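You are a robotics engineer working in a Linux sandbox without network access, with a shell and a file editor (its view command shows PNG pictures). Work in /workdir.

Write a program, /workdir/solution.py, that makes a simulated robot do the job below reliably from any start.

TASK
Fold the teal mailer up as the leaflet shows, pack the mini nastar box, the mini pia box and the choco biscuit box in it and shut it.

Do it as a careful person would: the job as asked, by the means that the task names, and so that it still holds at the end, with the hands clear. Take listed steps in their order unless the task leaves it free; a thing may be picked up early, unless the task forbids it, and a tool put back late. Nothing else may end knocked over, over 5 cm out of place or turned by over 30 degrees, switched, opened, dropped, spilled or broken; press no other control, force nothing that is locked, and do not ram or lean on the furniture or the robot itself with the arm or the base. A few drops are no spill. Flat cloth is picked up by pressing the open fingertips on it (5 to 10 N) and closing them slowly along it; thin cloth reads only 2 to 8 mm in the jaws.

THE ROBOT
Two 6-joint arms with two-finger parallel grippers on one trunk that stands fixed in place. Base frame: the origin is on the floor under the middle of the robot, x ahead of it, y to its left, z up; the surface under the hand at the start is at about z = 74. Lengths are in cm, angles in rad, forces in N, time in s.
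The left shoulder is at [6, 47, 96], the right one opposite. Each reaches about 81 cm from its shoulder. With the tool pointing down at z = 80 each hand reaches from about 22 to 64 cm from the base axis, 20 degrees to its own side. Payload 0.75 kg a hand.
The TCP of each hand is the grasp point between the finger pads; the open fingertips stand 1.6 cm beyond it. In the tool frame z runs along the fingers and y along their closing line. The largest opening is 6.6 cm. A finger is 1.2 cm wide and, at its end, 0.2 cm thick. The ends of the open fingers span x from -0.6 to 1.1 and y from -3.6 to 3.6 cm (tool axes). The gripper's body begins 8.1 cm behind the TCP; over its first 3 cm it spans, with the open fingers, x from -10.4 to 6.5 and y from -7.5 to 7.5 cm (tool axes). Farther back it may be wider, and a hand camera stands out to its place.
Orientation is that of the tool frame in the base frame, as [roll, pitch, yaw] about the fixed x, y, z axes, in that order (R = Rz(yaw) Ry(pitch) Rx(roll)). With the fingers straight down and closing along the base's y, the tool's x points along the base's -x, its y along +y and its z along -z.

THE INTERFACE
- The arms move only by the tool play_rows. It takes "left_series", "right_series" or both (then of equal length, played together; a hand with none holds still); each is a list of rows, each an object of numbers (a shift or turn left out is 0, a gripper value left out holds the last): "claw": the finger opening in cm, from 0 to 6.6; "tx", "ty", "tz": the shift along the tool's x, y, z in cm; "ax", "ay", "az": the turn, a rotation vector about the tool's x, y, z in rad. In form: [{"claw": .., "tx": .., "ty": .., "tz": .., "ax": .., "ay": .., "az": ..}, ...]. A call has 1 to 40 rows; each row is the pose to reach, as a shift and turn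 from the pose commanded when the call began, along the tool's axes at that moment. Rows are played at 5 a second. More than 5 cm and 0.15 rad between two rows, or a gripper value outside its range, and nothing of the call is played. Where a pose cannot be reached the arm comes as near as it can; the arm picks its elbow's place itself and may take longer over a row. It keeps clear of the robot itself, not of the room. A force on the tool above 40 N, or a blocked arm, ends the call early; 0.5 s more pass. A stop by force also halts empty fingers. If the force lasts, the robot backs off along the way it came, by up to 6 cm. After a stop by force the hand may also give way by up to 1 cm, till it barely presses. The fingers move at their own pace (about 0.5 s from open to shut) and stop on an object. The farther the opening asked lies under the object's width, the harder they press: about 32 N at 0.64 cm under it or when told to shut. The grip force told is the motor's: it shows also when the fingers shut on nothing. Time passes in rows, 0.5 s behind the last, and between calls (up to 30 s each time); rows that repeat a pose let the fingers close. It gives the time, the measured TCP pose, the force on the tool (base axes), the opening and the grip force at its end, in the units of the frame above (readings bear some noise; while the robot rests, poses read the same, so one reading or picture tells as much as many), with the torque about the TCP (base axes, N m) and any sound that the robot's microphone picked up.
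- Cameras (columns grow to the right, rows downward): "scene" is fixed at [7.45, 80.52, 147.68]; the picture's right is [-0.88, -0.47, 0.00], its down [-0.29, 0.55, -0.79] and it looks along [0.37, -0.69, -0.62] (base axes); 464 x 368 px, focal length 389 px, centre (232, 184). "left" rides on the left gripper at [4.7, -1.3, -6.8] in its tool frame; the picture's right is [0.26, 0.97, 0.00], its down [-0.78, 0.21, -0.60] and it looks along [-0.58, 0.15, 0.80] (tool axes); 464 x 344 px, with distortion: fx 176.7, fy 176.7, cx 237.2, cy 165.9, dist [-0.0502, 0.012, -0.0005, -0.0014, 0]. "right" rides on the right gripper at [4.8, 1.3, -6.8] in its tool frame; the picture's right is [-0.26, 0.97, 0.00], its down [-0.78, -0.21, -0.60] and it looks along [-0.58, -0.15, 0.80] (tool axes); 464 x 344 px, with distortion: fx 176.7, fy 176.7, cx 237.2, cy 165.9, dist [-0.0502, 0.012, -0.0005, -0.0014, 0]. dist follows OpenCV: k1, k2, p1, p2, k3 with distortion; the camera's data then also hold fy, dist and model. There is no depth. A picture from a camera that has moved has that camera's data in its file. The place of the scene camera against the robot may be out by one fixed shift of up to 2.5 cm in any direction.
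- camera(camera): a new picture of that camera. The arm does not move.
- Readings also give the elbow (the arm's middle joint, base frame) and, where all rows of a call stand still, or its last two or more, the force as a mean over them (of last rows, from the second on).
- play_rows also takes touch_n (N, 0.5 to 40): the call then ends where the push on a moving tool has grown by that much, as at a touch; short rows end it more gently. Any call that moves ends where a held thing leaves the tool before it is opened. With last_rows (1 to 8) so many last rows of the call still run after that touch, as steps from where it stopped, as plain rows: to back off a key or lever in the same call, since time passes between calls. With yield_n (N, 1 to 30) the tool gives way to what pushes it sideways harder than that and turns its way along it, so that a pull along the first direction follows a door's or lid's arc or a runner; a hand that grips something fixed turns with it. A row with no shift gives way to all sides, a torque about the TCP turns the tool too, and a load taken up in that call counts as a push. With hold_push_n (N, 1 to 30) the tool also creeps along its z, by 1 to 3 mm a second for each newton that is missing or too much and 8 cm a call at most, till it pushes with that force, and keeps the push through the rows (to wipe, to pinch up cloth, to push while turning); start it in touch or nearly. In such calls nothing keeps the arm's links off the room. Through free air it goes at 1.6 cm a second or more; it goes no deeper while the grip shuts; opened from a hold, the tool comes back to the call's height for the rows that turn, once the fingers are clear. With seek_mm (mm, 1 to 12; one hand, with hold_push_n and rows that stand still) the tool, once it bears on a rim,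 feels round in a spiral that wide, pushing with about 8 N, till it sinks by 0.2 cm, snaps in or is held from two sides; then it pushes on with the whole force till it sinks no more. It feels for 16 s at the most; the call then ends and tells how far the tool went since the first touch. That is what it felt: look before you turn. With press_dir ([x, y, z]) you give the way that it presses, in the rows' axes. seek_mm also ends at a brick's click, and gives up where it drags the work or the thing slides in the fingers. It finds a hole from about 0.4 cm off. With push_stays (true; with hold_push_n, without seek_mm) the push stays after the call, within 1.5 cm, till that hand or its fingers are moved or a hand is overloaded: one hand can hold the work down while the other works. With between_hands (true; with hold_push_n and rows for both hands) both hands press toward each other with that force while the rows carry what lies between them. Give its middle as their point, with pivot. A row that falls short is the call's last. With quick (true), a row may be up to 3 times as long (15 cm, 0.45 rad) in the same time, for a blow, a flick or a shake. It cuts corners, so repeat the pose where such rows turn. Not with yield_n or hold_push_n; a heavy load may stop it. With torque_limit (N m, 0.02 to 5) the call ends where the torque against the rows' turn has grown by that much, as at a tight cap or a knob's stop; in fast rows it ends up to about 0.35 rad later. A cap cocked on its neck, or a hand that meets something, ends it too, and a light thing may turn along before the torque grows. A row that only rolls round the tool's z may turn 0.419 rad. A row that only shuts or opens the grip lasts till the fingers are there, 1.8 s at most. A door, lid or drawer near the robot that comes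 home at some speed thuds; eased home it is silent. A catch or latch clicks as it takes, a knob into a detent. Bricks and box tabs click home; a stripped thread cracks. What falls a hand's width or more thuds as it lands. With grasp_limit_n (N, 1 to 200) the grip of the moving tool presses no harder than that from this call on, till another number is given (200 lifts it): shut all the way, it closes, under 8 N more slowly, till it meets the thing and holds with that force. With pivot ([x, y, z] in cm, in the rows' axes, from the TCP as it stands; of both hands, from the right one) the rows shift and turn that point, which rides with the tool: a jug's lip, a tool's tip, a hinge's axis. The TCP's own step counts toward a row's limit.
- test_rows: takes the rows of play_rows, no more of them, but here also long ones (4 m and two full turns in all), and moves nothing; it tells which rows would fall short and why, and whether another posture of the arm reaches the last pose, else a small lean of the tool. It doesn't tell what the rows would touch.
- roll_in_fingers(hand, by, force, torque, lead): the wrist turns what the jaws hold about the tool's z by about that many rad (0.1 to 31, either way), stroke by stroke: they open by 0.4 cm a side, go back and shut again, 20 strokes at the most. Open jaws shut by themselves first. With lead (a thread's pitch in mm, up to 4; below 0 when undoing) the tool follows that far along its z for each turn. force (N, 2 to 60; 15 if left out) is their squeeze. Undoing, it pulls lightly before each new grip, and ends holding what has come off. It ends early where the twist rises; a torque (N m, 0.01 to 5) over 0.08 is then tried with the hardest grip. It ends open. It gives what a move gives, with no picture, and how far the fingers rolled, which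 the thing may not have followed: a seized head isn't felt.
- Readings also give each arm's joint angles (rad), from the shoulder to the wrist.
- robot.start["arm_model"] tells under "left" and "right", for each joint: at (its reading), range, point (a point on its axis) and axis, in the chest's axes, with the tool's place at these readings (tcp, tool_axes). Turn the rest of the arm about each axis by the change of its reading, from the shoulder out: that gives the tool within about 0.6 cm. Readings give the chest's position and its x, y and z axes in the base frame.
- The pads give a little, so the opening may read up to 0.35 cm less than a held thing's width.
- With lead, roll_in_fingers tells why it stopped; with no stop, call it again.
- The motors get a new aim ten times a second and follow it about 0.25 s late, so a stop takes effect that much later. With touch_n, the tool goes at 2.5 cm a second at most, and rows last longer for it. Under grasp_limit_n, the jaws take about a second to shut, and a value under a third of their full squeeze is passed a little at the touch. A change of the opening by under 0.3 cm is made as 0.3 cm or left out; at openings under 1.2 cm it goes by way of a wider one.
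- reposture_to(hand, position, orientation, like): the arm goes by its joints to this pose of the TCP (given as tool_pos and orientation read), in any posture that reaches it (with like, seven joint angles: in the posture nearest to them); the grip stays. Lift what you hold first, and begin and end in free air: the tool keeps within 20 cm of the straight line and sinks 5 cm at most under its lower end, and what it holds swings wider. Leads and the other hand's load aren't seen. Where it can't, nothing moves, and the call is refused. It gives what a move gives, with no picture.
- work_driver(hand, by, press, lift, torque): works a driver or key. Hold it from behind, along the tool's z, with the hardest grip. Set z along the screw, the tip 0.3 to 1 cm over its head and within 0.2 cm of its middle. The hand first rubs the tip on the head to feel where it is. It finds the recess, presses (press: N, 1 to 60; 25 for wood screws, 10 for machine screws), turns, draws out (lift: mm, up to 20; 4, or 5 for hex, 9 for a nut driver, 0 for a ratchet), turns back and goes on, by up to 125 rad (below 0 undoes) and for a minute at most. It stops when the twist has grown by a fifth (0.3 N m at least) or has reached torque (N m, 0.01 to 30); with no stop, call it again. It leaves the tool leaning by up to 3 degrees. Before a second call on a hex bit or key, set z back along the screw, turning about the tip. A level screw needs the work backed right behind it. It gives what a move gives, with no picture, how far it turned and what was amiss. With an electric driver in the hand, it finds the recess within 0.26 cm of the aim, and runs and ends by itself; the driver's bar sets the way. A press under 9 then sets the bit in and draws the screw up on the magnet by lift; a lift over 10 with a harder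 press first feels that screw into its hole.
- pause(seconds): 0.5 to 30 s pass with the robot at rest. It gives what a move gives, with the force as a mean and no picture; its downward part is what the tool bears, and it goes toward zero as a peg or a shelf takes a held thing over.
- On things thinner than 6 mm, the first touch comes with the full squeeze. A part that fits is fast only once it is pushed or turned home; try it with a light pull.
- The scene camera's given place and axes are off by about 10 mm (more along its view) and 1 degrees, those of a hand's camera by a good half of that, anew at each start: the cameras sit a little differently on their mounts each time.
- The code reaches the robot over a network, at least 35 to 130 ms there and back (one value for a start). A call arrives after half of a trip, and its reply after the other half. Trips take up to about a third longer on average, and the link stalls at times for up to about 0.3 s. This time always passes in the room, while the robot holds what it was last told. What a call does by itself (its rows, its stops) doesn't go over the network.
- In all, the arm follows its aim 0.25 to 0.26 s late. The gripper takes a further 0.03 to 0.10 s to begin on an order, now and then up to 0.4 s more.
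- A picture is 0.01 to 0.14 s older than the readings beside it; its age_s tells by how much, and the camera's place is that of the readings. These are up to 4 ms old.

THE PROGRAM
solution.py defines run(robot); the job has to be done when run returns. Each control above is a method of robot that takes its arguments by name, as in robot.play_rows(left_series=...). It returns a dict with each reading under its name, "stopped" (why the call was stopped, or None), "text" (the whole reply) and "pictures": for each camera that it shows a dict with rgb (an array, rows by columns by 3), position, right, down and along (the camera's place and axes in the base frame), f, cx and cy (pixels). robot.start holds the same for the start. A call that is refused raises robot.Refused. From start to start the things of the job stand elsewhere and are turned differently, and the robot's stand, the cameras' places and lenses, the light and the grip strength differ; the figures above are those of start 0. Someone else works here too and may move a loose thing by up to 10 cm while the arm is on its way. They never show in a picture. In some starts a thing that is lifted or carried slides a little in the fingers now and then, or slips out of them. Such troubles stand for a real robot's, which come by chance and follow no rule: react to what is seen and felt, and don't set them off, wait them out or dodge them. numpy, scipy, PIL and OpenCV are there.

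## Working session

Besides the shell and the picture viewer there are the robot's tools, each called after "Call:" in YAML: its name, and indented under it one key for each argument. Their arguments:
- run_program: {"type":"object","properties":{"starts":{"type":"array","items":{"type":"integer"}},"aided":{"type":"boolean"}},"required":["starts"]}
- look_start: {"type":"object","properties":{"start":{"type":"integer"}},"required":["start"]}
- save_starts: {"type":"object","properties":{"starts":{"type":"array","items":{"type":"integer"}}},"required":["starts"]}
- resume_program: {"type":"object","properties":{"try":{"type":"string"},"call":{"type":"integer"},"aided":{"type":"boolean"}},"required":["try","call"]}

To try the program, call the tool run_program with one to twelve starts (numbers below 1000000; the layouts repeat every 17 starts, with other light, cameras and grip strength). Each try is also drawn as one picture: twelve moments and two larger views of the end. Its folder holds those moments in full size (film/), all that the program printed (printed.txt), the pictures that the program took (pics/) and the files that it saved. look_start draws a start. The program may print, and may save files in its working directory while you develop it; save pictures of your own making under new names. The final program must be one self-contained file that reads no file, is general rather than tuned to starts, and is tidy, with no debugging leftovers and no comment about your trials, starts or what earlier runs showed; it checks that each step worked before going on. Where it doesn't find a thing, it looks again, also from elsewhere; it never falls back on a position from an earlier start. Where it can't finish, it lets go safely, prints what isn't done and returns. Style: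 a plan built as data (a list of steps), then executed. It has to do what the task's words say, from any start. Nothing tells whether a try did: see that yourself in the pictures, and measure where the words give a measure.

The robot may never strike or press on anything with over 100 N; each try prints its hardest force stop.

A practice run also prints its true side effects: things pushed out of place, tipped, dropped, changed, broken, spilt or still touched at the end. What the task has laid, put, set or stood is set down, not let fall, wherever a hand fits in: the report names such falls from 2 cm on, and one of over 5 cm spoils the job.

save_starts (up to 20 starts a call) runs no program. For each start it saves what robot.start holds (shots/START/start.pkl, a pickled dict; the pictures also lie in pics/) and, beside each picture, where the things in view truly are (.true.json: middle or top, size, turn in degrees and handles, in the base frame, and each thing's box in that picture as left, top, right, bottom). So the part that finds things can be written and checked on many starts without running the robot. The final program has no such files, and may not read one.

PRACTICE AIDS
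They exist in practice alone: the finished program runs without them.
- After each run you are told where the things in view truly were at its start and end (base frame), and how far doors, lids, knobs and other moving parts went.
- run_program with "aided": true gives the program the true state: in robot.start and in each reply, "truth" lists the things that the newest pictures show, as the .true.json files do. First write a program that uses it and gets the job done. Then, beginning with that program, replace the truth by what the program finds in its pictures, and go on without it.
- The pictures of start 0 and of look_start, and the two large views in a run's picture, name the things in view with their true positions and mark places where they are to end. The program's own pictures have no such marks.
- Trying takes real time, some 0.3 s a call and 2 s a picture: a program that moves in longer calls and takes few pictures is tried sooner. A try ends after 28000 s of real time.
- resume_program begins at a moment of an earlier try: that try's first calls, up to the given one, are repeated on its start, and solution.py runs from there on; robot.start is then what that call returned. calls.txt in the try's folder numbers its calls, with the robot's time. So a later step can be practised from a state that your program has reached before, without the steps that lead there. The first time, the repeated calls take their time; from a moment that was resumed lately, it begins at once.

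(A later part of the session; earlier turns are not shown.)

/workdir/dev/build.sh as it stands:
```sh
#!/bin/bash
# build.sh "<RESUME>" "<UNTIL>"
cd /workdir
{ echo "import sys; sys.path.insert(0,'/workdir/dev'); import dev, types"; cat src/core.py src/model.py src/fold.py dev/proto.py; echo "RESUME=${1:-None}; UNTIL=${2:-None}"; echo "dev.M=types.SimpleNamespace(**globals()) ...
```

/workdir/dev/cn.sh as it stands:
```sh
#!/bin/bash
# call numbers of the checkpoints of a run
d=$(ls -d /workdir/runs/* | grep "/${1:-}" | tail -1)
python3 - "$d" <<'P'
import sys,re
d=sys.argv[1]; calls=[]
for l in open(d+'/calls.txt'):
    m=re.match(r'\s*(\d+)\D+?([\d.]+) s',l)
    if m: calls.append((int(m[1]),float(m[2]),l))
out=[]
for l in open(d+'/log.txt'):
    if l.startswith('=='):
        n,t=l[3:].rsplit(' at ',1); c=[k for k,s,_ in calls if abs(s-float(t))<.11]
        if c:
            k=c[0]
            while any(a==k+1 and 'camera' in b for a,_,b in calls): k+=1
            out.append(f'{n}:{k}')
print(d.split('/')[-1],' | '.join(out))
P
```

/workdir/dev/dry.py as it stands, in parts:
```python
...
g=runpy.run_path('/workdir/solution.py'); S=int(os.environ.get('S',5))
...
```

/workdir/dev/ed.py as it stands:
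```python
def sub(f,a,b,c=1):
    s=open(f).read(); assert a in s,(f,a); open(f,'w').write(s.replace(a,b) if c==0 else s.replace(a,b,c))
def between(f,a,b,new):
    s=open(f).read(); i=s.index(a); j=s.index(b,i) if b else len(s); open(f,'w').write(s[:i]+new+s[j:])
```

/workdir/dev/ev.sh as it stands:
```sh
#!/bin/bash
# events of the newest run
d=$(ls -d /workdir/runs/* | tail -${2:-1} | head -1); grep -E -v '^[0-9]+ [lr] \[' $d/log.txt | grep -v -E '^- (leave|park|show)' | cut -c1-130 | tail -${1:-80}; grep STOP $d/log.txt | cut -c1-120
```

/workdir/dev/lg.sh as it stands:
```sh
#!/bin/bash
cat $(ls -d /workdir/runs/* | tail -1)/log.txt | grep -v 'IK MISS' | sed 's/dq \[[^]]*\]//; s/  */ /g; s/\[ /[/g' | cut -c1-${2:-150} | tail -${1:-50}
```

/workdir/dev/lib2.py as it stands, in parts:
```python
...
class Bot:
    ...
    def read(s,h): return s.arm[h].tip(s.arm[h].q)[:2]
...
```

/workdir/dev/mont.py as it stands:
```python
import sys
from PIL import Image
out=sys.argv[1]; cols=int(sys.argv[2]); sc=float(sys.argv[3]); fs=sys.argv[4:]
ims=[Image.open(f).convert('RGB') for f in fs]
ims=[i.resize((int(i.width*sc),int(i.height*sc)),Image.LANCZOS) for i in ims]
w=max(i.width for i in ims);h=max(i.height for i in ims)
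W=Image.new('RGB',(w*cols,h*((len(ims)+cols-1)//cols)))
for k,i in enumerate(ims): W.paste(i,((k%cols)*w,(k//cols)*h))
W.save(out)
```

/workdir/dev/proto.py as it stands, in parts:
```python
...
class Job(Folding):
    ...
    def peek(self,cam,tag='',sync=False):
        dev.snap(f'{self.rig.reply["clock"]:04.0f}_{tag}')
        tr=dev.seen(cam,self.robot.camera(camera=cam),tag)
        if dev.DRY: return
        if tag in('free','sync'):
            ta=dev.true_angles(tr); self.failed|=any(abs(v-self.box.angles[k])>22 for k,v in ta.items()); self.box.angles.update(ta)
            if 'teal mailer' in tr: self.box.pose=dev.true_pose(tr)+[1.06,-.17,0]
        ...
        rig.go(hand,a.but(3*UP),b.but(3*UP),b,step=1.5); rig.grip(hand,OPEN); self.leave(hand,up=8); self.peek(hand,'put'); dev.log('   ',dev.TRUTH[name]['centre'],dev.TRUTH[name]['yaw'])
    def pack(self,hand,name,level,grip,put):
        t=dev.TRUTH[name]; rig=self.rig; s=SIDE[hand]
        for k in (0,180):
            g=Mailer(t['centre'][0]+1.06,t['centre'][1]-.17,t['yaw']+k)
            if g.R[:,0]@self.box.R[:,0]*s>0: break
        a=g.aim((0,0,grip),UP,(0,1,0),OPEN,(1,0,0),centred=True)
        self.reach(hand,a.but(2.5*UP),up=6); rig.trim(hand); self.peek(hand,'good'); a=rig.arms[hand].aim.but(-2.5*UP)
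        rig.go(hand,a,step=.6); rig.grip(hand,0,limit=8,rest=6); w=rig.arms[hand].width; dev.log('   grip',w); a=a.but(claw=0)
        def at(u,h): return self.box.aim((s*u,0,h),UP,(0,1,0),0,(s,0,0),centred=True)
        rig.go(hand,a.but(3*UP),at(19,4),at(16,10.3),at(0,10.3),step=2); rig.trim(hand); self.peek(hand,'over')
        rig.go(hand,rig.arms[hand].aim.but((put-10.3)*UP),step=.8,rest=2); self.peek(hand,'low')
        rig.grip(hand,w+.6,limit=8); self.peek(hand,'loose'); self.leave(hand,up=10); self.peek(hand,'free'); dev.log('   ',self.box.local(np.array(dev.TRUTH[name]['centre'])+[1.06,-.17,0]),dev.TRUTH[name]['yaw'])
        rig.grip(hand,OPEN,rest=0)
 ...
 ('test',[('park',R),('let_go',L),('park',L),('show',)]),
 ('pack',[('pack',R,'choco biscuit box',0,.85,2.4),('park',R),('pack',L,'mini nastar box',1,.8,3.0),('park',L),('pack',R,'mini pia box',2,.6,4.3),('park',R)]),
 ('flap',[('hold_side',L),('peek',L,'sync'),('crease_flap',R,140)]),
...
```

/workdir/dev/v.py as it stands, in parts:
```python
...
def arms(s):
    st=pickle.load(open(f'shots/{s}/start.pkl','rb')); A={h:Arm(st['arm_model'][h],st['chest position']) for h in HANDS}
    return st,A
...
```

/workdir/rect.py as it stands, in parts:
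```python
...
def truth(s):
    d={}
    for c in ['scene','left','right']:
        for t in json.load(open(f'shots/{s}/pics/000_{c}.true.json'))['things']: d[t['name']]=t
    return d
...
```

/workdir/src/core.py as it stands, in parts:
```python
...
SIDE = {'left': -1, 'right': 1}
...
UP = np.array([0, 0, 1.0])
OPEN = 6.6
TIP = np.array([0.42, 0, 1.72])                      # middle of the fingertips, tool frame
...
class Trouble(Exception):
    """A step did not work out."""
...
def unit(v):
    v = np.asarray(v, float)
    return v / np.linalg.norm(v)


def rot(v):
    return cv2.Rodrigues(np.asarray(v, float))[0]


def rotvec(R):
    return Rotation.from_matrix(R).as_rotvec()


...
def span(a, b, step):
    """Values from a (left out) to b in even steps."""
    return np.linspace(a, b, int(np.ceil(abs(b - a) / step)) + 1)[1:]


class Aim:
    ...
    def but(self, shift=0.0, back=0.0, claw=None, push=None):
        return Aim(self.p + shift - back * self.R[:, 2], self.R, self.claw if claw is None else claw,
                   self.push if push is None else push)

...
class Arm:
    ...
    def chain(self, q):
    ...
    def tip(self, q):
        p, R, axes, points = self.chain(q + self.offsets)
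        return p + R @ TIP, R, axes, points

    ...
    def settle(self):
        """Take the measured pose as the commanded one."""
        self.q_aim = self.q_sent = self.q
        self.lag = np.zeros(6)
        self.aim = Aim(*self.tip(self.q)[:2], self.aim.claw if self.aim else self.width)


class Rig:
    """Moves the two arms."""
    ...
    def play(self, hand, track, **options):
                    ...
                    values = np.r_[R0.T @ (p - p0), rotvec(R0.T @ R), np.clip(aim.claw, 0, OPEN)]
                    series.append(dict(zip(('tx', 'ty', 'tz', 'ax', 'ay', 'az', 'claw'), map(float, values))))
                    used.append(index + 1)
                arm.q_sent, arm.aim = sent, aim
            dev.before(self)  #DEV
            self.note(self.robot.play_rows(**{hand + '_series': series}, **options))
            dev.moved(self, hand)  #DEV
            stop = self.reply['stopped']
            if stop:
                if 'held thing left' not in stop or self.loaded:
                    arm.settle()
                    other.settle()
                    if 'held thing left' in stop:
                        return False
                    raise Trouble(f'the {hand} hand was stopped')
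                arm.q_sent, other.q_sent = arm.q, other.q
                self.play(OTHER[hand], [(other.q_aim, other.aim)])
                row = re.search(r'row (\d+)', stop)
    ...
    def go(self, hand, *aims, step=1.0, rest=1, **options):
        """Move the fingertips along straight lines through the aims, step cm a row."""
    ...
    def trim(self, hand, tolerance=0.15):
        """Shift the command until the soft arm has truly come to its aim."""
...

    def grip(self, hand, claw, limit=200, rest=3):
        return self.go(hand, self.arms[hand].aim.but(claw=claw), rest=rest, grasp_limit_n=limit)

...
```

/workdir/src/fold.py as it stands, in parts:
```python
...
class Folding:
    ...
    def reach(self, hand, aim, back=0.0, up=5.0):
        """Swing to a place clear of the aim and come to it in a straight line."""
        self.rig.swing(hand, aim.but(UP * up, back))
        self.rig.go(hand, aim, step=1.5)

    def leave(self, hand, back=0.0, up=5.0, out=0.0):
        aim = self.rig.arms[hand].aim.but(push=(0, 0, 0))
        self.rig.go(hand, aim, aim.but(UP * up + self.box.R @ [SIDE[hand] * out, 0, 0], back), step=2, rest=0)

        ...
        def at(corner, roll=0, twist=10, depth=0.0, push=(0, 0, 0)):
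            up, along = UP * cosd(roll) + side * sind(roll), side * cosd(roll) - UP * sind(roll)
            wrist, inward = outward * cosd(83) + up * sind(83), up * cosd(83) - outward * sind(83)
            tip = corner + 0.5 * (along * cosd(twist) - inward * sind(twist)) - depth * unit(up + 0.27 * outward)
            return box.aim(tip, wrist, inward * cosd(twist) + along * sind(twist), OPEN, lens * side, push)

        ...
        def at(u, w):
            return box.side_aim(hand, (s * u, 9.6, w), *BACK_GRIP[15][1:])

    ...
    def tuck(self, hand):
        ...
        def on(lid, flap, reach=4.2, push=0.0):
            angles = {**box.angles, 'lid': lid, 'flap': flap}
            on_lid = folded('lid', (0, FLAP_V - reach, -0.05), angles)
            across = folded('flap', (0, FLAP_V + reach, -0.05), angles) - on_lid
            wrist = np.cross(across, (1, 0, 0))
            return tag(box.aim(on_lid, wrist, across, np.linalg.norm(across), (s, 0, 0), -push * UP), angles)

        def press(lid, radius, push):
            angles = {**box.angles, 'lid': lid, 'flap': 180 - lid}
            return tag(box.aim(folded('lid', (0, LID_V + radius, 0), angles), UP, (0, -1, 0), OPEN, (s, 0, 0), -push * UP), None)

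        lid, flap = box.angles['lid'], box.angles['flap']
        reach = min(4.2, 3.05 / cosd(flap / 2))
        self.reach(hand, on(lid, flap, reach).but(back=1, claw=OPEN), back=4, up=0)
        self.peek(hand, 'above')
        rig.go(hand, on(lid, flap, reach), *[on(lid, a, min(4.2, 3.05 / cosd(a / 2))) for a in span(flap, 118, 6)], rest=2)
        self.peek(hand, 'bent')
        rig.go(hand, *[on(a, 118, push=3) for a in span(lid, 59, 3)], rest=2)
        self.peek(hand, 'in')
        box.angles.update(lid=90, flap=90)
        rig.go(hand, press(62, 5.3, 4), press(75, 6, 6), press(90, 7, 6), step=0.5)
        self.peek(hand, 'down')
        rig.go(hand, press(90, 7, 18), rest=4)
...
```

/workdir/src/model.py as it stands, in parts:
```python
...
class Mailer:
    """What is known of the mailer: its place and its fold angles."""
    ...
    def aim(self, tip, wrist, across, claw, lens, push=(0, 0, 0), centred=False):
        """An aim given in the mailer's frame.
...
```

```bash
cd /workdir; sed -n '/== flap/,/hold_side right/p' runs/041_start5/log.txt | grep -v see | cut -c1-100; grep -A8 'pack left' runs/041_start5/log.txt | cut -c1-300; ls runs/041_start5/film
```

```text
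== flap at 683.0
- hold_side left
692 l [-10.7 -1.2 13.7] e -0.52 -0.22 5.18 F -4 -5 1 w 4.46 
693 l [-10.7 -1.2 13.7] e -0.07 -0.02 4.79 F -4 -5 1 w 4.46 
694 l [-8.1 -1.2 9.2] e -0.28 0.12 4.78 F -5 -3 2 w 4.46 
697 l [-8.1 -1.2 8.2] e -0.90 -0.36 2.57 F 0 1 2 w 4.46 
- peek left sync
- crease_flap right 140
706 r [12.7 12.5 18.0] e -0.09 -1.96 -0.03 F 1 -9 4 w 4.5 
707 r [12.7 12.5 18.0] e -0.07 -0.10 -0.15 F 1 -9 3 w 4.5 
709 r [5.7 12.5 18.0] e -0.15 -0.07 -0.33 F 3 -10 3 w 4.5 
710 r [5.7 12.5 18.0] e -0.16 0.02 -0.31 F 4 -9 3 w 0.18 
716 r [5.7 7.1 14.3] e -0.20 0.07 0.59 F 2 -7 8 w 0.18 
726 r [5.7 7.9 17.5] e 0.01 0.17 -0.15 F 1 -3 -4 w 0.18 
727 r [5.7 7.9 17.5] e -0.02 0.24 -0.08 F 1 -3 -3 w 2.48 
729 r [15.7 7.9 17.5] e 0.23 -0.01 -0.27 F -2 9 -5 w 2.48 
== wings at 728.9
- crease_tab right wing 158
732 r [17.1 10.6 11.6] e 0.01 -0.11 -0.21 F 1 -11 3 w 0.0 
734 r [10.5 9.2 8.8] e -0.03 0.02 -0.28 F 3 -10 5 w 0.0 
739 r [4.9 6.2 11.5] e -0.27 -0.42 -0.36 F 3 -6 3 w 2.86 
740 r [4.8 6.7 11.1] e 0.12 0.01 -0.35 F 3 -7 4 w 1.57 
748 r [8.8 6.1 11.0] e -0.09 -0.06 -0.08 F -1 3 1 w 4.34 
750 r [15.4 7.6 13.8] e -0.04 0.03 -0.44 F -2 9 -6 w 4.34 
- leave left 4 3
753 l [-11.3 -1.8 13.2] e -0.05 0.03 5.01 F 2 6 -3 w 4.46 
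- park left
761 l [-22.0 -3.0 16.0] e 2.50 -0.13 4.80 F 0 -1 -4 w 6.57 
763 l [-22.0 -3.0 16.0] e 0.12 -0.01 5.06 F 2 -1 -4 w 6.57 
- hold_side right
- pack left mini nastar box 1 0.8 3.0
630 l [-26.3 -12.8 9.3] e -0.36 -0.07 -0.18 F 1 2 3 w 6.59 
632 l [-26.3 -12.8 3.3] e -0.41 0.02 2.51 F 1 1 4 w 6.59 
    ["left hand out of reach, approached as far as the arm can: row 3 (row 3: the arm would meet the robot's body; short by 1.1 cm and 0.0 rad)"]
  see l good lbe=89 lfe=89 li=95 lo=90 lt=84 lid=-34 rbe=89 ri=85 ro=90 rt=95 rw=1 [ 37.   -0.1 -86.1] 
633 l [-26.3 -12.8 0.8] e -0.41 0.02 5.01 F 1 2 4 w 6.59 
    ["left hand out of reach, approached as far as the arm can: row 1 (row 1: the arm would meet the robot's body; short by 0.5 cm and 0.0 rad)"]
639 l [-26.3 -12.8 0.8] e -0.48 -0.14 4.90 F 0 1 2 w 0.02 
   grip 0.02
00_544s.png
01_575s.png
02_576s.png
03_576s.png
04_592s.png
05_624s.png
06_658s.png
07_693s.png
08_732s.png
09_732s.png
10_777s.png
11_794s.png
```

```bash
cd /workdir; cat src/core.py > /tmp/s.py; cat >> /tmp/s.py <<'E'

def run(robot):
    rig=Rig(robot); out=open('log.txt','w')
    for h in ('left',):
        a=rig.arms[h]; p0,R0=a.chain(a.q)[:2]
        def ok(x,y,w,yaw,lean=0,claw=6.6,show=False):
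            R=rot(UP*np.radians(yaw))@np.diag([-1.,1,-1]); R=rot(np.array([0,1.,0])*np.radians(lean))@R
            rows=[]
            for dx,dz in ((8,14),(0,14),(0,0)):
                p=np.array([x+dx,y,74+w+dz])-R@TIP; v=np.r_[R0.T@(p-p0),rotvec(R0.T@R),claw]; rows.append(dict(zip(('tx','ty','tz','ax','ay','az','claw'),map(float,v))))
            t=robot.test_rows(left_series=rows)['text']
            if show: print(t[:400],file=out)
            return 'short' not in t.split('left_')[0] and 'body' not in t
        ok(30,25,1,0,show=True); ok(18,25,1,90,show=True)
        for y,w,yaw,lean in ((25,.7,0,0),(25,.7,90,0),(25,.7,-90,0),(25,.7,45,0),(25,.7,-45,0),(25,.7,90,10),(25,.7,90,20),(25,4,90,0),(25,7,90,0),(25,10,90,0),(10,.7,90,0),(-5,.7,90,0),(35,.7,90,0),(10,.7,0,0),(25,.7,0,20)):
            lo,hi=14,34
            for _ in range(6):
                m=(lo+hi)/2
                if ok(m,y,w,yaw,lean): hi=m
                else: lo=m
            print(y,w,yaw,lean,'min x',round(hi,1),file=out,flush=True)
E
{ echo "import sys; sys.path.insert(0,'/workdir/dev'); import dev"; cat /tmp/s.py; } > solution.py
python3 - <<'E'
import sys; sys.path.insert(0,'/workdir'); import rect,pickle
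for s in range(17):
    t=rect.truth(s); print(s,' | '.join(f"{k.split()[1] if k[0]=='m' else k.split()[0]} {v['centre'][0]:.0f} {v['centre'][1]:.0f} {v['yaw']:.0f}" for k,v in sorted(t.items()) if k in('teal mailer','mini pia box','mini nastar box','choco biscuit box') or 'leaf' in k))
E
```

```text
0 choco 49 -39 165 | nastar 46 27 -18 | pia 57 -21 -151 | teal 29 -6 -84
1 choco 63 -34 -118 | nastar 40 13 -166 | pia 41 -44 -91 | teal 30 -18 -94
2 choco 38 -23 -75 | nastar 35 38 95 | pia 23 -26 85 | teal 26 6 -79
3 choco 44 -24 -71 | nastar 44 25 151 | pia 31 -38 -93 | teal 32 -5 -88
4 choco 49 -26 18 | nastar 36 30 -133 | pia 31 -29 34 | teal 33 3 -127
5 choco 62 -11 -160 | nastar 22 25 104 | pia 34 -27 109 | teal 35 6 -82
6 choco 44 -21 137 | nastar 35 44 25 | pia 29 -32 -100 | teal 26 7 -75
7 choco 30 -44 -87 | nastar 36 25 -43 | pia 23 -39 88 | teal 35 -8 -125
8 choco 66 -31 -67 | nastar 47 27 -14 | pia 36 -48 -49 | teal 41 -25 18
9 choco 30 -32 -44 | nastar 31 35 50 | pia 55 -20 -30 | teal 30 8 -119
10 choco 44 -37 -17 | nastar 29 17 -6 | pia 32 -48 -160 | teal 40 -16 -116
11 choco 48 -32 16 | nastar 23 33 139 | pia 38 -45 -52 | teal 34 -12 -89
12 choco 50 -26 -123 | nastar 23 33 78 | pia 33 -32 169 | teal 25 -5 -96
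13 choco 46 -32 -122 | nastar 36 30 95 | pia 33 -45 -31 | teal 26 -15 -100
14 choco 62 -22 173 | nastar 50 37 -66 | pia 38 -29 3 | teal 36 3 -121
15 choco 41 -23 68 | nastar 40 35 -99 | pia 45 -36 -2 | teal 32 2 -100
16 choco 61 -22 -82 | nastar 39 32 78 | pia 40 -29 117 | teal 36 1 -67
```

Call:
run_program:
  starts: [5]
  aided: true

```text
start 5: the program ran to its end; ended at 9 s after 92 calls; force stops 0; side effects: none; picture: runs/042_start5/film.png
truly, at the start (base frame, cm): teal mailer middle [34.9, 5.8, 74.1], turned -82.0 degrees; mini nastar box middle [22.4, 25.3, 74.8], turned 104.0 degrees; teal mailer inside top [35.2, 5.9, 74.3], turned -82.0 degrees; mini pia box middle [34.4, -26.7, 74.8], turned 109.0 degrees; choco biscuit box middle [61.8, -10.9, 74.8], turned -160.0 degrees; teal mailer left back ear middle [41.6, 17.5, 74.1], turned to 0.0 degrees (shut 90.0, open 0.0); teal mailer left outer wall middle [33.1, 18.2, 74.1], turned to -0.0 degrees (shut 90.0, open 0.0); teal mailer left wall top middle [32.5, 22.1, 74.1], turned to 0.0 degrees (shut 90.0, open 0.0); teal mailer back wall middle [43.3, 7.0, 74.1], turned to -0.0 degrees (shut 90.0, open 0.0); teal mailer left inner wall middle [32.0, 26.0, 74.1], turned to 0.0 degrees (shut 90.0, open 0.0); teal mailer left lid wing middle [50.0, 18.4, 74.1], turned to 0.0 degrees (shut 90.0, open 0.0); teal mailer left front ear middle [25.0, 15.1, 74.1], turned to -0.0 degrees (shut 90.0, open 0.0); teal mailer right wall top middle [37.2, -10.5, 74.1], turned to 0.0 degrees (shut 90.0, open 0.0); teal mailer right inner wall middle [37.8, -14.4, 74.1], turned to 0.0 degrees (shut 90.0, open 0.0); teal mailer right outer wall middle [36.6, -6.6, 74.1], turned to -0.0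 degrees (shut 90.0, open 0.0); teal mailer right front ear middle [28.1, -5.9, 74.1], turned to -0.0 degrees (shut 90.0, open 0.0)
truly, at the end (base frame, cm): teal mailer middle [34.9, 5.8, 74.1], turned -82.0 degrees; mini nastar box middle [22.4, 25.3, 74.8], turned 104.0 degrees; teal mailer inside top [35.2, 5.9, 74.3], turned -82.0 degrees; mini pia box middle [34.4, -26.7, 74.8], turned 109.0 degrees; choco biscuit box middle [61.8, -10.9, 74.8], turned -160.0 degrees; teal mailer left back ear middle [41.6, 17.5, 74.1], turned to 0.0 degrees (shut 90.0, open 0.0); teal mailer left outer wall middle [33.1, 18.2, 74.1], turned to -0.0 degrees (shut 90.0, open 0.0); teal mailer left wall top middle [32.5, 22.1, 74.1], turned to 0.0 degrees (shut 90.0, open 0.0); teal mailer back wall middle [43.3, 7.0, 74.1], turned to -0.0 degrees (shut 90.0, open 0.0); teal mailer left inner wall middle [32.0, 26.0, 74.1], turned to 0.0 degrees (shut 90.0, open 0.0); teal mailer left lid wing middle [50.0, 18.4, 74.1], turned to 0.0 degrees (shut 90.0, open 0.0); teal mailer left front ear middle [25.0, 15.1, 74.1], turned to -0.0 degrees (shut 90.0, open 0.0); teal mailer right wall top middle [37.2, -10.5, 74.1], turned to 0.0 degrees (shut 90.0, open 0.0); teal mailer right inner wall middle [37.8, -14.4, 74.1], turned to 0.0 degrees (shut 90.0, open 0.0); teal mailer right outer wall middle [36.6, -6.6, 74.1], turned to -0.0 degrees (shut 90.0, open 0.0); teal mailer right front ear middle [28.1, -5.9, 74.1], turned to -0.0 degrees (shut 90.0, open 0.0)
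truly, parts that move: teal mailer left back ear turns from 90 (shut) to 0 (open) degrees: 0 at the start, 0 to 0 on the way, 0 at the end; teal mailer left outer wall turns from 90 (shut) to 0 (open) degrees: -0 at the start, -0 to -0 on the way, -0 at the end; teal mailer left wall top turns from 90 (shut) to 0 (open) degrees: 0 at the start, 0 to 0 on the way, 0 at the end; teal mailer back wall turns from 90 (shut) to 0 (open) degrees: -0 at the start, -0 to -0 on the way, -0 at the end; teal mailer left inner wall turns from 90 (shut) to 0 (open) degrees: 0 at the start, 0 to 0 on the way, 0 at the end; teal mailer left lid wing turns from 90 (shut) to 0 (open) degrees: 0 at the start, 0 to 0 on the way, 0 at the end; teal mailer left front ear turns from 90 (shut) to 0 (open) degrees: -0 at the start, -0 to -0 on the way, -0 at the end; teal mailer right wall top turns from 90 (shut) to 0 (open) degrees: 0 at the start, 0 to 0 on the way, 0 at the end
```

```bash
cd /workdir; dev/lg.sh 40 400
```

```text
every row is in reach
left hand would fall short: row 3 (row 3: the arm would meet the robot's body; short by 8.2 cm and 0.0 rad; no clear posture reaches the last pose from here)
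25 0.7 0 0 min x 19.9
25 0.7 90 0 min x 23.7
25 0.7 -90 0 min x 23.7
25 0.7 45 0 min x 23.4
25 0.7 -45 0 min x 23.4
25 0.7 90 10 min x 22.4
25 0.7 90 20 min x 21.2
25 4 90 0 min x 23.1
25 7 90 0 min x 21.8
25 10 90 0 min x 14.3
10 0.7 90 0 min x 23.7
-5 0.7 90 0 min x 34
35 0.7 90 0 min x 23.7
10 0.7 0 0 min x 19.9
25 0.7 0 20 min x 18.1
```

```bash
cd /workdir; python3 - <<'E'
exec(open('/workdir/dev/ed.py').read())
sub('src/core.py',"            if stop:\n","            if 'out of reach' in self.reply['text'] and not stop:\n                arm.settle()\n                raise Trouble(f'the {hand} hand fell short')\n            if stop:\n")
sub('dev/proto.py',"    def pack(self,",'''    def slide(self,hand,name,dx,dy):
        t=dev.TRUTH[name]; rig=self.rig; g=Mailer(t['centre'][0]+1.06,t['centre'][1]-.17,0)
        a=g.aim((0,0,1.6),UP,(0,1,0),3,(-1,0,0),centred=True); d=np.array([dx,dy,0.]); f=-6*UP+3*unit(d)
        self.reach(hand,a.but(UP),up=6); rig.go(hand,a,a.but(push=-6*UP),step=.5); rig.go(hand,a.but(d,push=f),step=.8); self.leave(hand,up=8); self.peek(hand,'put'); dev.log('   ',dev.TRUTH[name]['centre'],dev.TRUTH[name]['yaw'])
    def pack(self,''')
sub('dev/proto.py',"('pack',L,'mini","('slide',L,'mini nastar box',6,3),('pack',L,'mini")
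sub('dev/proto.py',"t=dev.TRUTH[name]; rig=self.rig; s=SIDE[hand]","t=dev.TRUTH[name]; rig=self.rig; s=SIDE[hand]; rig.loaded=False")
sub('dev/proto.py',"        rig.go(hand,a.but(3*UP),at(19,4),at(16,10.3),at(0,10.3),step=2); rig.trim(hand); self.peek(hand,'over')",
"""        rig.loaded=True; ok=rig.go(hand,a.but(3*UP),at(19,4),at(16,10.3),at(0,10.3),step=2); rig.loaded=False
        if not ok:
            rig.grip(hand,OPEN); self.leave(hand,up=8); self.peek(hand,'lost'); return self.pack(hand,name,level,grip,put)
        rig.trim(hand); self.peek(hand,'over')""")
sub('src/fold.py',"back=4, up=0)\n        self.peek(hand, 'above')","back=0, up=3)\n        self.peek(hand, 'above')")
sub('src/fold.py',"wrist = np.cross(across, (1, 0, 0))","wrist = unit(np.cross(across, (1, 0, 0))) + [0.25 * s, 0, 0]")
sub('src/fold.py',"LID_V + radius, 0), angles), UP,","LID_V + radius, 0), angles), (0.25 * s, 0, 1),")
E
dev/build.sh "('040_start5','test')" None; PARKED=1 python3 dev/dry.py | tail -8 | cut -c1-150
```

```text
- tip_lid right 70
- leave left 4 3
- park left
- show
- tuck right
- park right
- show
 dry time 276.50000000000006
```

Call:
resume_program:
  try: "040_start5"
  call: 264
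  aided: true

```text
start 5: the program ran to its end; ended at 642 s after 33 calls; force stops 0; side effects: none; picture: runs/043_start5/film.png
truly, at the start (base frame, cm): teal mailer middle [34.9, 5.8, 74.1], turned -82.0 degrees; mini nastar box middle [22.4, 25.3, 74.8], turned 104.0 degrees; teal mailer inside top [35.2, 5.9, 74.3], turned -82.0 degrees; mini pia box middle [34.4, -26.7, 74.8], turned 109.0 degrees; choco biscuit box middle [61.8, -10.9, 74.8], turned -160.0 degrees; teal mailer left back ear middle [41.6, 17.5, 74.1], turned to 0.0 degrees (shut 90.0, open 0.0); teal mailer left outer wall middle [33.1, 18.2, 74.1], turned to -0.0 degrees (shut 90.0, open 0.0); teal mailer left wall top middle [32.5, 22.1, 74.1], turned to 0.0 degrees (shut 90.0, open 0.0); teal mailer back wall middle [43.3, 7.0, 74.1], turned to -0.0 degrees (shut 90.0, open 0.0); teal mailer left inner wall middle [32.0, 26.0, 74.1], turned to 0.0 degrees (shut 90.0, open 0.0); teal mailer left lid wing middle [50.0, 18.4, 74.1], turned to 0.0 degrees (shut 90.0, open 0.0); teal mailer left front ear middle [25.0, 15.1, 74.1], turned to -0.0 degrees (shut 90.0, open 0.0); teal mailer right wall top middle [37.2, -10.5, 74.1], turned to 0.0 degrees (shut 90.0, open 0.0); teal mailer right inner wall middle [37.8, -14.4, 74.1], turned to 0.0 degrees (shut 90.0, open 0.0); teal mailer right outer wall middle [36.6, -6.6, 74.1], turned to -0.0 degrees (shut 90.0, open 0.0); teal mailer right front ear middle [28.1, -5.9, 74.1], turned to -0.0 degrees (shut 90.0, open 0.0)
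truly, at the end (base frame, cm): teal mailer middle [37.3, 0.1, 74.1], turned -86.0 degrees; mini nastar box middle [22.8, 25.5, 74.8], turned 105.0 degrees; teal mailer inside top [37.6, 0.1, 74.3], turned -86.0 degrees; mini pia box middle [28.9, -42.5, 74.8], turned 90.0 degrees; choco biscuit box middle [37.3, 0.4, 75.1], turned -86.0 degrees; teal mailer right lid wing middle [45.6, -9.8, 85.2], turned to 1.2 degrees (shut 90.0, open 0.0); teal mailer right wall top middle [37.8, -8.4, 81.4], turned to 94.7 degrees (shut 90.0, open 0.0); teal mailer right outer wall middle [37.9, -8.8, 77.8], turned to 89.6 degrees (shut 90.0, open 0.0); teal mailer left front ear middle [33.9, 8.4, 77.7], turned to 89.4 degrees (shut 90.0, open 0.0); teal mailer right inner wall middle [37.8, -8.1, 77.8], turned to 84.7 degrees (shut 90.0, open 0.0); teal mailer left outer wall middle [36.6, 8.9, 77.8], turned to 89.6 degrees (shut 90.0, open 0.0); teal mailer left wall top middle [36.7, 8.6, 81.5], turned to 84.2 degrees (shut 90.0, open 0.0); teal mailer left inner wall middle [36.7, 8.2, 78.0], turned to 95.2 degrees (shut 90.0, open 0.0); teal mailer left back ear middle [39.5, 8.7, 77.7], turned to 89.4 degrees (shut 90.0, open 0.0); teal mailer left lid wing middle [44.2, 10.9, 85.2], turned to 1.3 degrees (shut 90.0, open 0.0); teal mailer lid middle [45.0, 0.6, 85.3], turned to -34.5 degrees (shut 90.0, open 0.0)
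truly, parts that move: teal mailer left back ear turns from 90 (shut) to 0 (open) degrees: 0 at the start, 0 to 89.4 on the way, 89.4 at the end; teal mailer left outer wall turns from 90 (shut) to 0 (open) degrees: -0 at the start, -0 to 89.6 on the way, 89.6 at the end; teal mailer left wall top turns from 90 (shut) to 0 (open) degrees: 0 at the start, 0 to 84.2 on the way, 84.2 at the end; teal mailer back wall turns from 90 (shut) to 0 (open) degrees: -0 at the start, -0 to 89.3 on the way, 89 at the end; teal mailer left inner wall turns from 90 (shut) to 0 (open) degrees: 0 at the start, 0 to 95.2 on the way, 95.2 at the end; teal mailer left lid wing turns from 90 (shut) to 0 (open) degrees: 0 at the start, 0 to 1.3 on the way, 1.3 at the end; teal mailer left front ear turns from 90 (shut) to 0 (open) degrees: -0 at the start, -0 to 89.4 on the way, 89.4 at the end; teal mailer right wall top turns from 90 (shut) to 0 (open) degrees: 0 at the start, 0 to 94.7 on the way, 94.7 at the end
```

```bash
cd /workdir; dev/ev.sh 80 | sed -E 's/ (lbe|lfe|rbe|rfe|li|lo|lt|ri|ro|rt)=(8[4-9]|9[0-5])//g'; dev/cn.sh
```

```text
== test at 575.6
- let_go left
  see s sync lw=1 lid=-35 rw=1 [ 37.5   0.2 -85.9] 
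== pack at 592.2
- pack right choco biscuit box 0 0.85 2.4
  see r good back=89 front=90 lw=1 lid=-35 rw=1 [ 37.5   0.2 -85.9] 
   grip 4.66
  see r over back=89 front=90 lw=1 lid=-35 [ 37.5   0.2 -85.9] 
  see r low back=89 front=90 lid=-35 [ 37.4   0.2 -86. ] 
  see r loose back=88 front=88 [ 37.3   0.1 -86. ] 
  see r free back=89 front=89 lw=1 lid=-34 [ 37.3   0.1 -86.1] 
    [-0.32  0.05  1.1 ] -86.0
- slide left mini nastar box 6 3
  see l put lw=1 lid=-34 rw=1 [ 37.3   0.1 -86.1] 
    [22.8, 25.5, 74.8] 105.0
- pack left mini nastar box 1 0.8 3.0
    ["left hand out of reach, approached as far as the arm can: row 4 (row 4: the arm would meet the robot's body; short by 1.5 cm
TROUBLE the left hand fell short
043_start5 test:264 | pack:270
```

```bash
cd /workdir; grep -A7 'slide left' runs/043_start5/log.txt | cut -c1-120;  grep -A14 'grip 4.66' runs/043_start5/log.txt | grep -v see| cut -c1-120; grep -A8 'drag left' runs/02[0-9]_start5/log.txt | tail -9 | cut -c1-140
```

```text
- slide left mini nastar box 6 3
629 l [-26.2 -13.1 8.6] e -0.15 0.09 -0.08 F 0 2 2 w 2.99 
631 l [-26.2 -13.1 2.6] e 0.04 0.14 0.05 F 2 1 3 w 2.99 
632 l [-26.2 -13.1 1.6] e -0.20 -0.03 -0.17 F 1 0 2 w 2.99 
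635 l [-28.8 -6.9 1.6] e -0.22 0.26 -0.19 F -2 -5 2 w 2.99 
637 l [-28.8 -6.9 9.6] e -0.18 0.25 0.19 F -1 1 -4 w 2.99 
  see l put lbe=89 lfe=89 li=95 lo=90 lt=84 lw=1 lid=-34 ri=85 ro=90 rt=95 rw=1 [ 37.3   0.1 -86.1] 
    [22.8, 25.5, 74.8] 105.0
   grip 4.66
611 r [0.0 -0.0 10.3] e 0.24 -0.07 -0.26 F 12 -9 0 w 4.66 
612 r [-0.2 0.1 10.5] e 0.34 0.06 -0.35 F 13 -10 -1 w 4.66 
613 r [-0.3 -0.0 10.6] e 0.27 0.01 -0.36 F 14 -11 -1 w 4.66 
616 r [-0.3 -0.0 2.7] e -0.01 0.08 -0.34 F 0 0 3 w 4.66 
618 r [-0.3 -0.0 2.7] e 0.06 0.02 -0.34 F 7 -6 3 w 5.2 
620 r [-0.3 -0.0 12.7] e 0.07 0.11 -0.84 F 1 -0 -4 w 5.26 
    [-0.32  0.05  1.1 ] -86.0
621 r [-0.4 0.2 12.7] e -0.03 0.05 -0.57 F 2 -1 -4 w 6.55 
- park right
624 r [22.0 -3.0 16.0] e 0.01 -0.05 0.05 F -3 7 -2 w 6.55 
runs/021_start5/log.txt:- drag left (37.5, 0, -90)
runs/021_start5/log.txt-51 l [-3.0 3.0 9.3] e 0.00 0.09 -0.17 F -7 -4 1 w 6.61 
runs/021_start5/log.txt-53 l [-3.0 3.0 1.3] e 0.04 0.06 -0.15 F 2 1 3 w 6.61 
runs/021_start5/log.txt-56 l [-3.0 3.0 0.3] e -0.01 0.03 0.03 F 3 3 17 w 6.59 
runs/021_start5/log.txt-59 l [3.6 4.5 0.3] e -0.02 0.24 0.04 F -14 -5 15 w 6.61 
runs/021_start5/log.txt-61 l [-2.9 3.1 5.3] e -0.18 0.12 -0.84 F -1 1 -3 w 6.61 
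runs/021_start5/log.txt-  see l sync  [ 36.9   0.2 -88.1] 
runs/021_start5/log.txt-- show
runs/021_start5/log.txt-  see s sync  [ 36.9   0.2 -88.1] 
```

```bash
cd /workdir; python3 - <<'E'
exec(open('/workdir/dev/ed.py').read())
sub('src/core.py',"    def grip(self",'''    def lift_force(self, hand):
        return self.reply.get(hand + '_mean force', self.reply[hand + '_force'])[2]

    def touch_down(self, hand, depth, force=4.0):
        """Lower the hand in small steps until something holds it up. Returns the height of the fingertips."""
        arm, free = self.arms[hand], self.lift_force(hand)
        for _ in span(0, depth, 0.2):
            self.go(hand, arm.aim.but(-0.2 * UP))
            if self.lift_force(hand) > max(free, 2) + force:
                return arm.tip(arm.q)[0][2]
        raise Trouble(f'the {hand} hand met nothing')

    def grip(self''')
sub('dev/proto.py',"f=-6*UP+3*unit(d)","f=-2*UP+3*unit(d)")
sub('dev/proto.py',"rig.go(hand,a,a.but(push=-6*UP),step=.5); rig.go(hand,a.but(d,push=f),step=.8)","rig.go(hand,a.but(.5*UP),step=.5); dev.log('   top',rig.touch_down(hand,2)); a=rig.arms[hand].aim; rig.go(hand,a.but(d,push=f),step=.8)")
E
dev/build.sh "('040_start5','test')" None
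```

```text
(no output)
```

Call:
resume_program:
  try: "040_start5"
  call: 264
  aided: true

```text
start 5: the program ran to its end; ended at 891 s after 150 calls; force stops 0; side effects: none; picture: runs/044_start5/film.png
truly, at the start (base frame, cm): teal mailer middle [34.9, 5.8, 74.1], turned -82.0 degrees; mini nastar box middle [22.4, 25.3, 74.8], turned 104.0 degrees; teal mailer inside top [35.2, 5.9, 74.3], turned -82.0 degrees; mini pia box middle [34.4, -26.7, 74.8], turned 109.0 degrees; choco biscuit box middle [61.8, -10.9, 74.8], turned -160.0 degrees; teal mailer left back ear middle [41.6, 17.5, 74.1], turned to 0.0 degrees (shut 90.0, open 0.0); teal mailer left outer wall middle [33.1, 18.2, 74.1], turned to -0.0 degrees (shut 90.0, open 0.0); teal mailer left wall top middle [32.5, 22.1, 74.1], turned to 0.0 degrees (shut 90.0, open 0.0); teal mailer back wall middle [43.3, 7.0, 74.1], turned to -0.0 degrees (shut 90.0, open 0.0); teal mailer left inner wall middle [32.0, 26.0, 74.1], turned to 0.0 degrees (shut 90.0, open 0.0); teal mailer left lid wing middle [50.0, 18.4, 74.1], turned to 0.0 degrees (shut 90.0, open 0.0); teal mailer left front ear middle [25.0, 15.1, 74.1], turned to -0.0 degrees (shut 90.0, open 0.0); teal mailer right wall top middle [37.2, -10.5, 74.1], turned to 0.0 degrees (shut 90.0, open 0.0); teal mailer right inner wall middle [37.8, -14.4, 74.1], turned to 0.0 degrees (shut 90.0, open 0.0); teal mailer right outer wall middle [36.6, -6.6, 74.1], turned to -0.0 degrees (shut 90.0, open 0.0); teal mailer right front ear middle [28.1, -5.9, 74.1], turned to -0.0 degrees (shut 90.0, open 0.0)
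truly, at the end (base frame, cm): teal mailer middle [35.0, 0.1, 74.1], turned -94.0 degrees; mini pia box middle [34.7, 0.1, 78.3], turned 86.0 degrees; teal mailer left wall top middle [35.5, 8.6, 81.4], turned to 94.7 degrees (shut 90.0, open 0.0); teal mailer right wall top middle [34.5, -8.4, 81.4], turned to 94.7 degrees (shut 90.0, open 0.0); teal mailer left lid wing middle [34.9, 7.7, 82.0], turned to 91.8 degrees (shut 90.0, open 0.0); teal mailer right lid wing middle [34.0, -7.4, 82.0], turned to 94.4 degrees (shut 90.0, open 0.0); teal mailer left outer wall middle [35.5, 8.9, 77.8], turned to 89.7 degrees (shut 90.0, open 0.0); teal mailer right outer wall middle [34.4, -8.8, 77.8], turned to 89.7 degrees (shut 90.0, open 0.0); teal mailer left inner wall middle [35.5, 8.2, 77.8], turned to 84.7 degrees (shut 90.0, open 0.0); teal mailer tuck flap middle [29.2, 0.4, 85.4], turned to 64.8 degrees (shut 90.0, open 0.0); teal mailer lid middle [35.9, 0.0, 84.2], turned to 52.9 degrees (shut 90.0, open 0.0); teal mailer front wall middle [30.2, 0.4, 77.8], turned to 90.9 degrees (shut 90.0, open 0.0); teal mailer back wall middle [39.8, -0.2, 77.8], turned to 91.0 degrees (shut 90.0, open 0.0); leaflet middle [65.6, 43.9, 87.3], turned -92.0 degrees
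truly, parts that move: teal mailer left back ear turns from 90 (shut) to 0 (open) degrees: 0 at the start, 0 to 89.5 on the way, 89.4 at the end; teal mailer left outer wall turns from 90 (shut) to 0 (open) degrees: -0 at the start, -0 to 89.7 on the way, 89.7 at the end; teal mailer left wall top turns from 90 (shut) to 0 (open) degrees: 0 at the start, 0 to 95.1 on the way, 94.7 at the end; teal mailer back wall turns from 90 (shut) to 0 (open) degrees: -0 at the start, -0 to 91.1 on the way, 91 at the end; teal mailer left inner wall turns from 90 (shut) to 0 (open) degrees: 0 at the start, 0 to 95.2 on the way, 84.7 at the end; teal mailer left lid wing turns from 90 (shut) to 0 (open) degrees: 0 at the start, 0 to 160.4 on the way, 91.8 at the end; teal mailer left front ear turns from 90 (shut) to 0 (open) degrees: -0 at the start, -0 to 89.5 on the way, 89.4 at the end; teal mailer right wall top turns from 90 (shut) to 0 (open) degrees: 0 at the start, 0 to 95.1 on the way, 94.7 at the end
```

```bash
cd /workdir; grep -A12 'slide left' runs/044_start5/log.txt | cut -c1-80; dev/ev.sh 62 | sed -E 's/ (lbe|lfe|rbe|rfe|li|lo|lt|ri|ro|rt)=(8[4-9]|9[0-5])//g; s/ (back|front)=(8[89]|90)//g'; dev/cn.sh
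```

```text
- slide left mini nastar box 6 3
629 l [-26.3 -13.0 8.6] e -0.18 0.11 -0.02 F 0 2 2 w 2.99 
631 l [-26.3 -13.0 2.6] e 0.10 0.13 0.05 F 0 -0 2 w 2.99 
632 l [-26.3 -13.0 2.1] e 0.01 0.06 -0.03 F 0 1 2 w 2.99 
633 l [-26.3 -13.0 1.9] e 0.04 0.11 0.03 F 1 0 3 w 2.99 
634 l [-26.3 -13.0 1.7] e 0.05 0.11 0.03 F 1 1 2 w 2.99 
635 l [-26.3 -13.0 1.5] e 0.13 0.17 0.09 F 1 2 3 w 2.99 
636 l [-26.3 -13.0 1.3] e 0.10 0.14 0.09 F 0 2 9 w 3.01 
   top 75.3887908208804
639 l [-28.9 -6.8 1.3] e -0.04 0.32 0.08 F -2 -4 3 w 2.99 
640 l [-28.9 -6.8 9.3] e -0.04 0.23 0.11 F -1 0 -4 w 2.99 
  see l put lbe=89 lfe=89 li=95 lo=90 lt=84 lw=1 lid=-34 ri=85 ro=90 rt=95 rw=1 
    [28.5, 28.3, 74.8] 104.0
- pack right choco biscuit box 0 0.85 2.4
  see r good lw=1 lid=-35 rw=1 [ 37.5   0.2 -85.9] 
   grip 4.66
  see r over lw=1 lid=-35 [ 37.5   0.2 -85.9] 
  see r low lid=-35 [ 37.5   0.2 -85.9] 
  see r loose [ 37.4   0.2 -86. ] 
  see r free lw=1 lid=-34 [ 37.3  -0.  -85.9] 
    [-0.12  0.05  1.1 ] -86.0
- slide left mini nastar box 6 3
   top 75.3887908208804
  see l put lw=1 lid=-34 rw=1 [ 37.3   0.  -85.9] 
    [28.5, 28.3, 74.8] 104.0
- pack left mini nastar box 1 0.8 3.0
  see l good lw=1 lid=-34 rw=1 [ 37.3   0.  -85.9] 
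   grip 4.73
  see l over lid=-34 rw=1 [ 37.3  -0.  -85.9] 
  see l low [ 37.3  -0.  -85.9] 
  see l loose [ 37.3  -0.  -85.9] 
  see l free lw=1 lid=-34 rw=1 [ 37.3  -0.  -85.9] 
    [0.19 0.12 2.7 ] 95.0
- pack right mini pia box 2 0.6 4.3
  see r good lw=1 lid=-34 [ 37.3  -0.  -85.9] 
   grip 4.93
  see r over lid=-34 [ 37.3  -0.  -85.9] 
  see r low lid=-34 [ 37.3  -0.  -85.9] 
  see r loose lid=-34 [ 37.3  -0.  -85.9] 
  see r free lw=1 lid=-34 rw=1 [ 37.3  -0.  -85.9] 
    [-0.05 -0.26  4.3 ] 94.0
== flap at 699.1
- hold_side left
- peek left sync
  see l sync lw=1 lid=-34 rw=1 [ 37.3  -0.  -85.9] 
- crease_flap right 140
  see r held lw=1 lid=-35 rw=1 [ 37.3  -0.  -85.9] 
  see r over flap=137 lw=1 lid=-32 rw=-27 [ 37.3  -0.  -85.8] 
  see r free flap=80 lw=1 lid=-34 rw=-13 [ 37.3  -0.  -85.9] 
== wings at 745.0
- crease_tab right wing 158
  see r in flap=80 lw=1 lid=-36 rw=142 [ 37.    0.1 -87.4] tilt 1
  see r down flap=80 lw=1 lid=-37 rw=162 [ 37.    0.2 -87.1] tilt 1
  see r free lw=1 lid=-35 rw=95 [ 37.    0.2 -87. ] 
- hold_side right
- crease_tab left wing 158
  see l in flap=80 lw=141 lid=-35 rw=94 [ 37.   -0.  -86.2] tilt 1
  see l down flap=80 lw=159 lid=-38 rw=94 [ 37.    0.  -86.2] tilt 1
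  see l free flap=80 lw=92 lid=-37 rw=94 [ 37.   -0.  -86.3] 
== lid at 812.5
- hold_side left
- tip_lid right 70
  see r over back=91 flap=80 lw=92 lid=66 rw=94 [ 36.8  -0.2 -86.9] 
  see r free back=91 flap=80 lw=92 lid=37 rw=94 [ 36.8  -0.2 -86.9] 
  see s sync back=91 flap=80 lw=92 lid=37 rw=94 [ 36.8  -0.2 -86.9] 
== tuck at 865.1
- tuck right
  see r above back=91 flap=80 lw=92 lid=37 rw=94 [ 36.8  -0.2 -86.9] 
  see r bent back=91 flap=108 lw=92 lid=48 rw=94 [ 37.1   0.  -87.3] 
  see r in back=91 flap=98 front=91 lw=92 lid=60 rw=94 [ 37.7   0.4 -87.3] 
  see r down back=91 flap=61 front=91 lw=92 lid=85 rw=94 [ 36.9  -0.  -89.8] 
  see r pressed back=91 flap=54 front=91 lw=92 lid=86 rw=94 [ 36.9  -0.1 -89.8] 
  see r free back=91 flap=65 front=91 lw=92 lid=53 rw=94 [ 35.    0.1 -93.7] 
  see s sync back=91 flap=65 front=91 lw=92 lid=53 rw=94  
== end at 891.3
044_start5 test:264 | pack:270 | flap:336 | wings:353 | lid:380 | tuck:398 | end:414
```

```bash
cd /workdir; sed -n '/== tuck/,$p' runs/044_start5/log.txt | sed -E 's/ (lbe|lfe|rbe|rfe|li|lo|lt|ri|ro|rt)=(8[4-9]|9[0-5])//g' | cut -c1-120; d=runs/044_start5; python3 dev/mont.py m.png 3 0.9 $(ls $d/pics/*.png | tail -7 | head -6)
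```

```text
== tuck at 865.1
- tuck right
869 r [0.2 -1.4 16.5] e -0.01 -0.08 -0.24 F 11 -10 -2 w 6.61 
870 r [0.2 -1.4 13.5] e -0.11 0.07 -0.12 F -1 2 4 w 6.61 
  see r above back=91 flap=80 front=90 lw=92 lid=37 rw=94 [ 36.8  -0.2 -86.9] 
873 r [0.0 -0.6 11.4] e -0.18 -0.39 -0.43 F -9 7 -1 w 4.7 
  see r bent back=91 flap=108 front=90 lw=92 lid=48 rw=94 [ 37.1   0.  -87.3] 
876 r [0.0 -1.7 9.1] e -0.39 -0.22 0.66 F -3 1 4 w 4.64 
  see r in back=91 flap=98 front=91 lw=92 lid=60 rw=94 [ 37.7   0.4 -87.3] 
879 r [0.0 -5.5 7.5] e 0.38 1.33 0.45 F -0 6 8 w 6.61 
  see r down back=91 flap=61 front=91 lw=92 lid=85 rw=94 [ 36.9  -0.  -89.8] 
881 r [0.0 -5.5 7.5] e 0.35 1.30 0.45 F -2 5 15 w 6.61 
  see r pressed back=91 flap=54 front=91 lw=92 lid=86 rw=94 [ 36.9  -0.1 -89.8] 
889 r [0.0 -5.5 15.5] e 0.16 -0.14 -0.52 F 1 1 -4 w 6.61 
  see r free back=91 flap=65 front=91 lw=92 lid=53 rw=94 [ 35.    0.1 -93.7] 
- park right
891 r [22.0 -3.0 16.0] e -0.22 -0.19 0.24 F -4 6 -1 w 6.61 
- show
  see s sync back=91 flap=65 front=91 lw=92 lid=53 rw=94  
== end at 891.3
```

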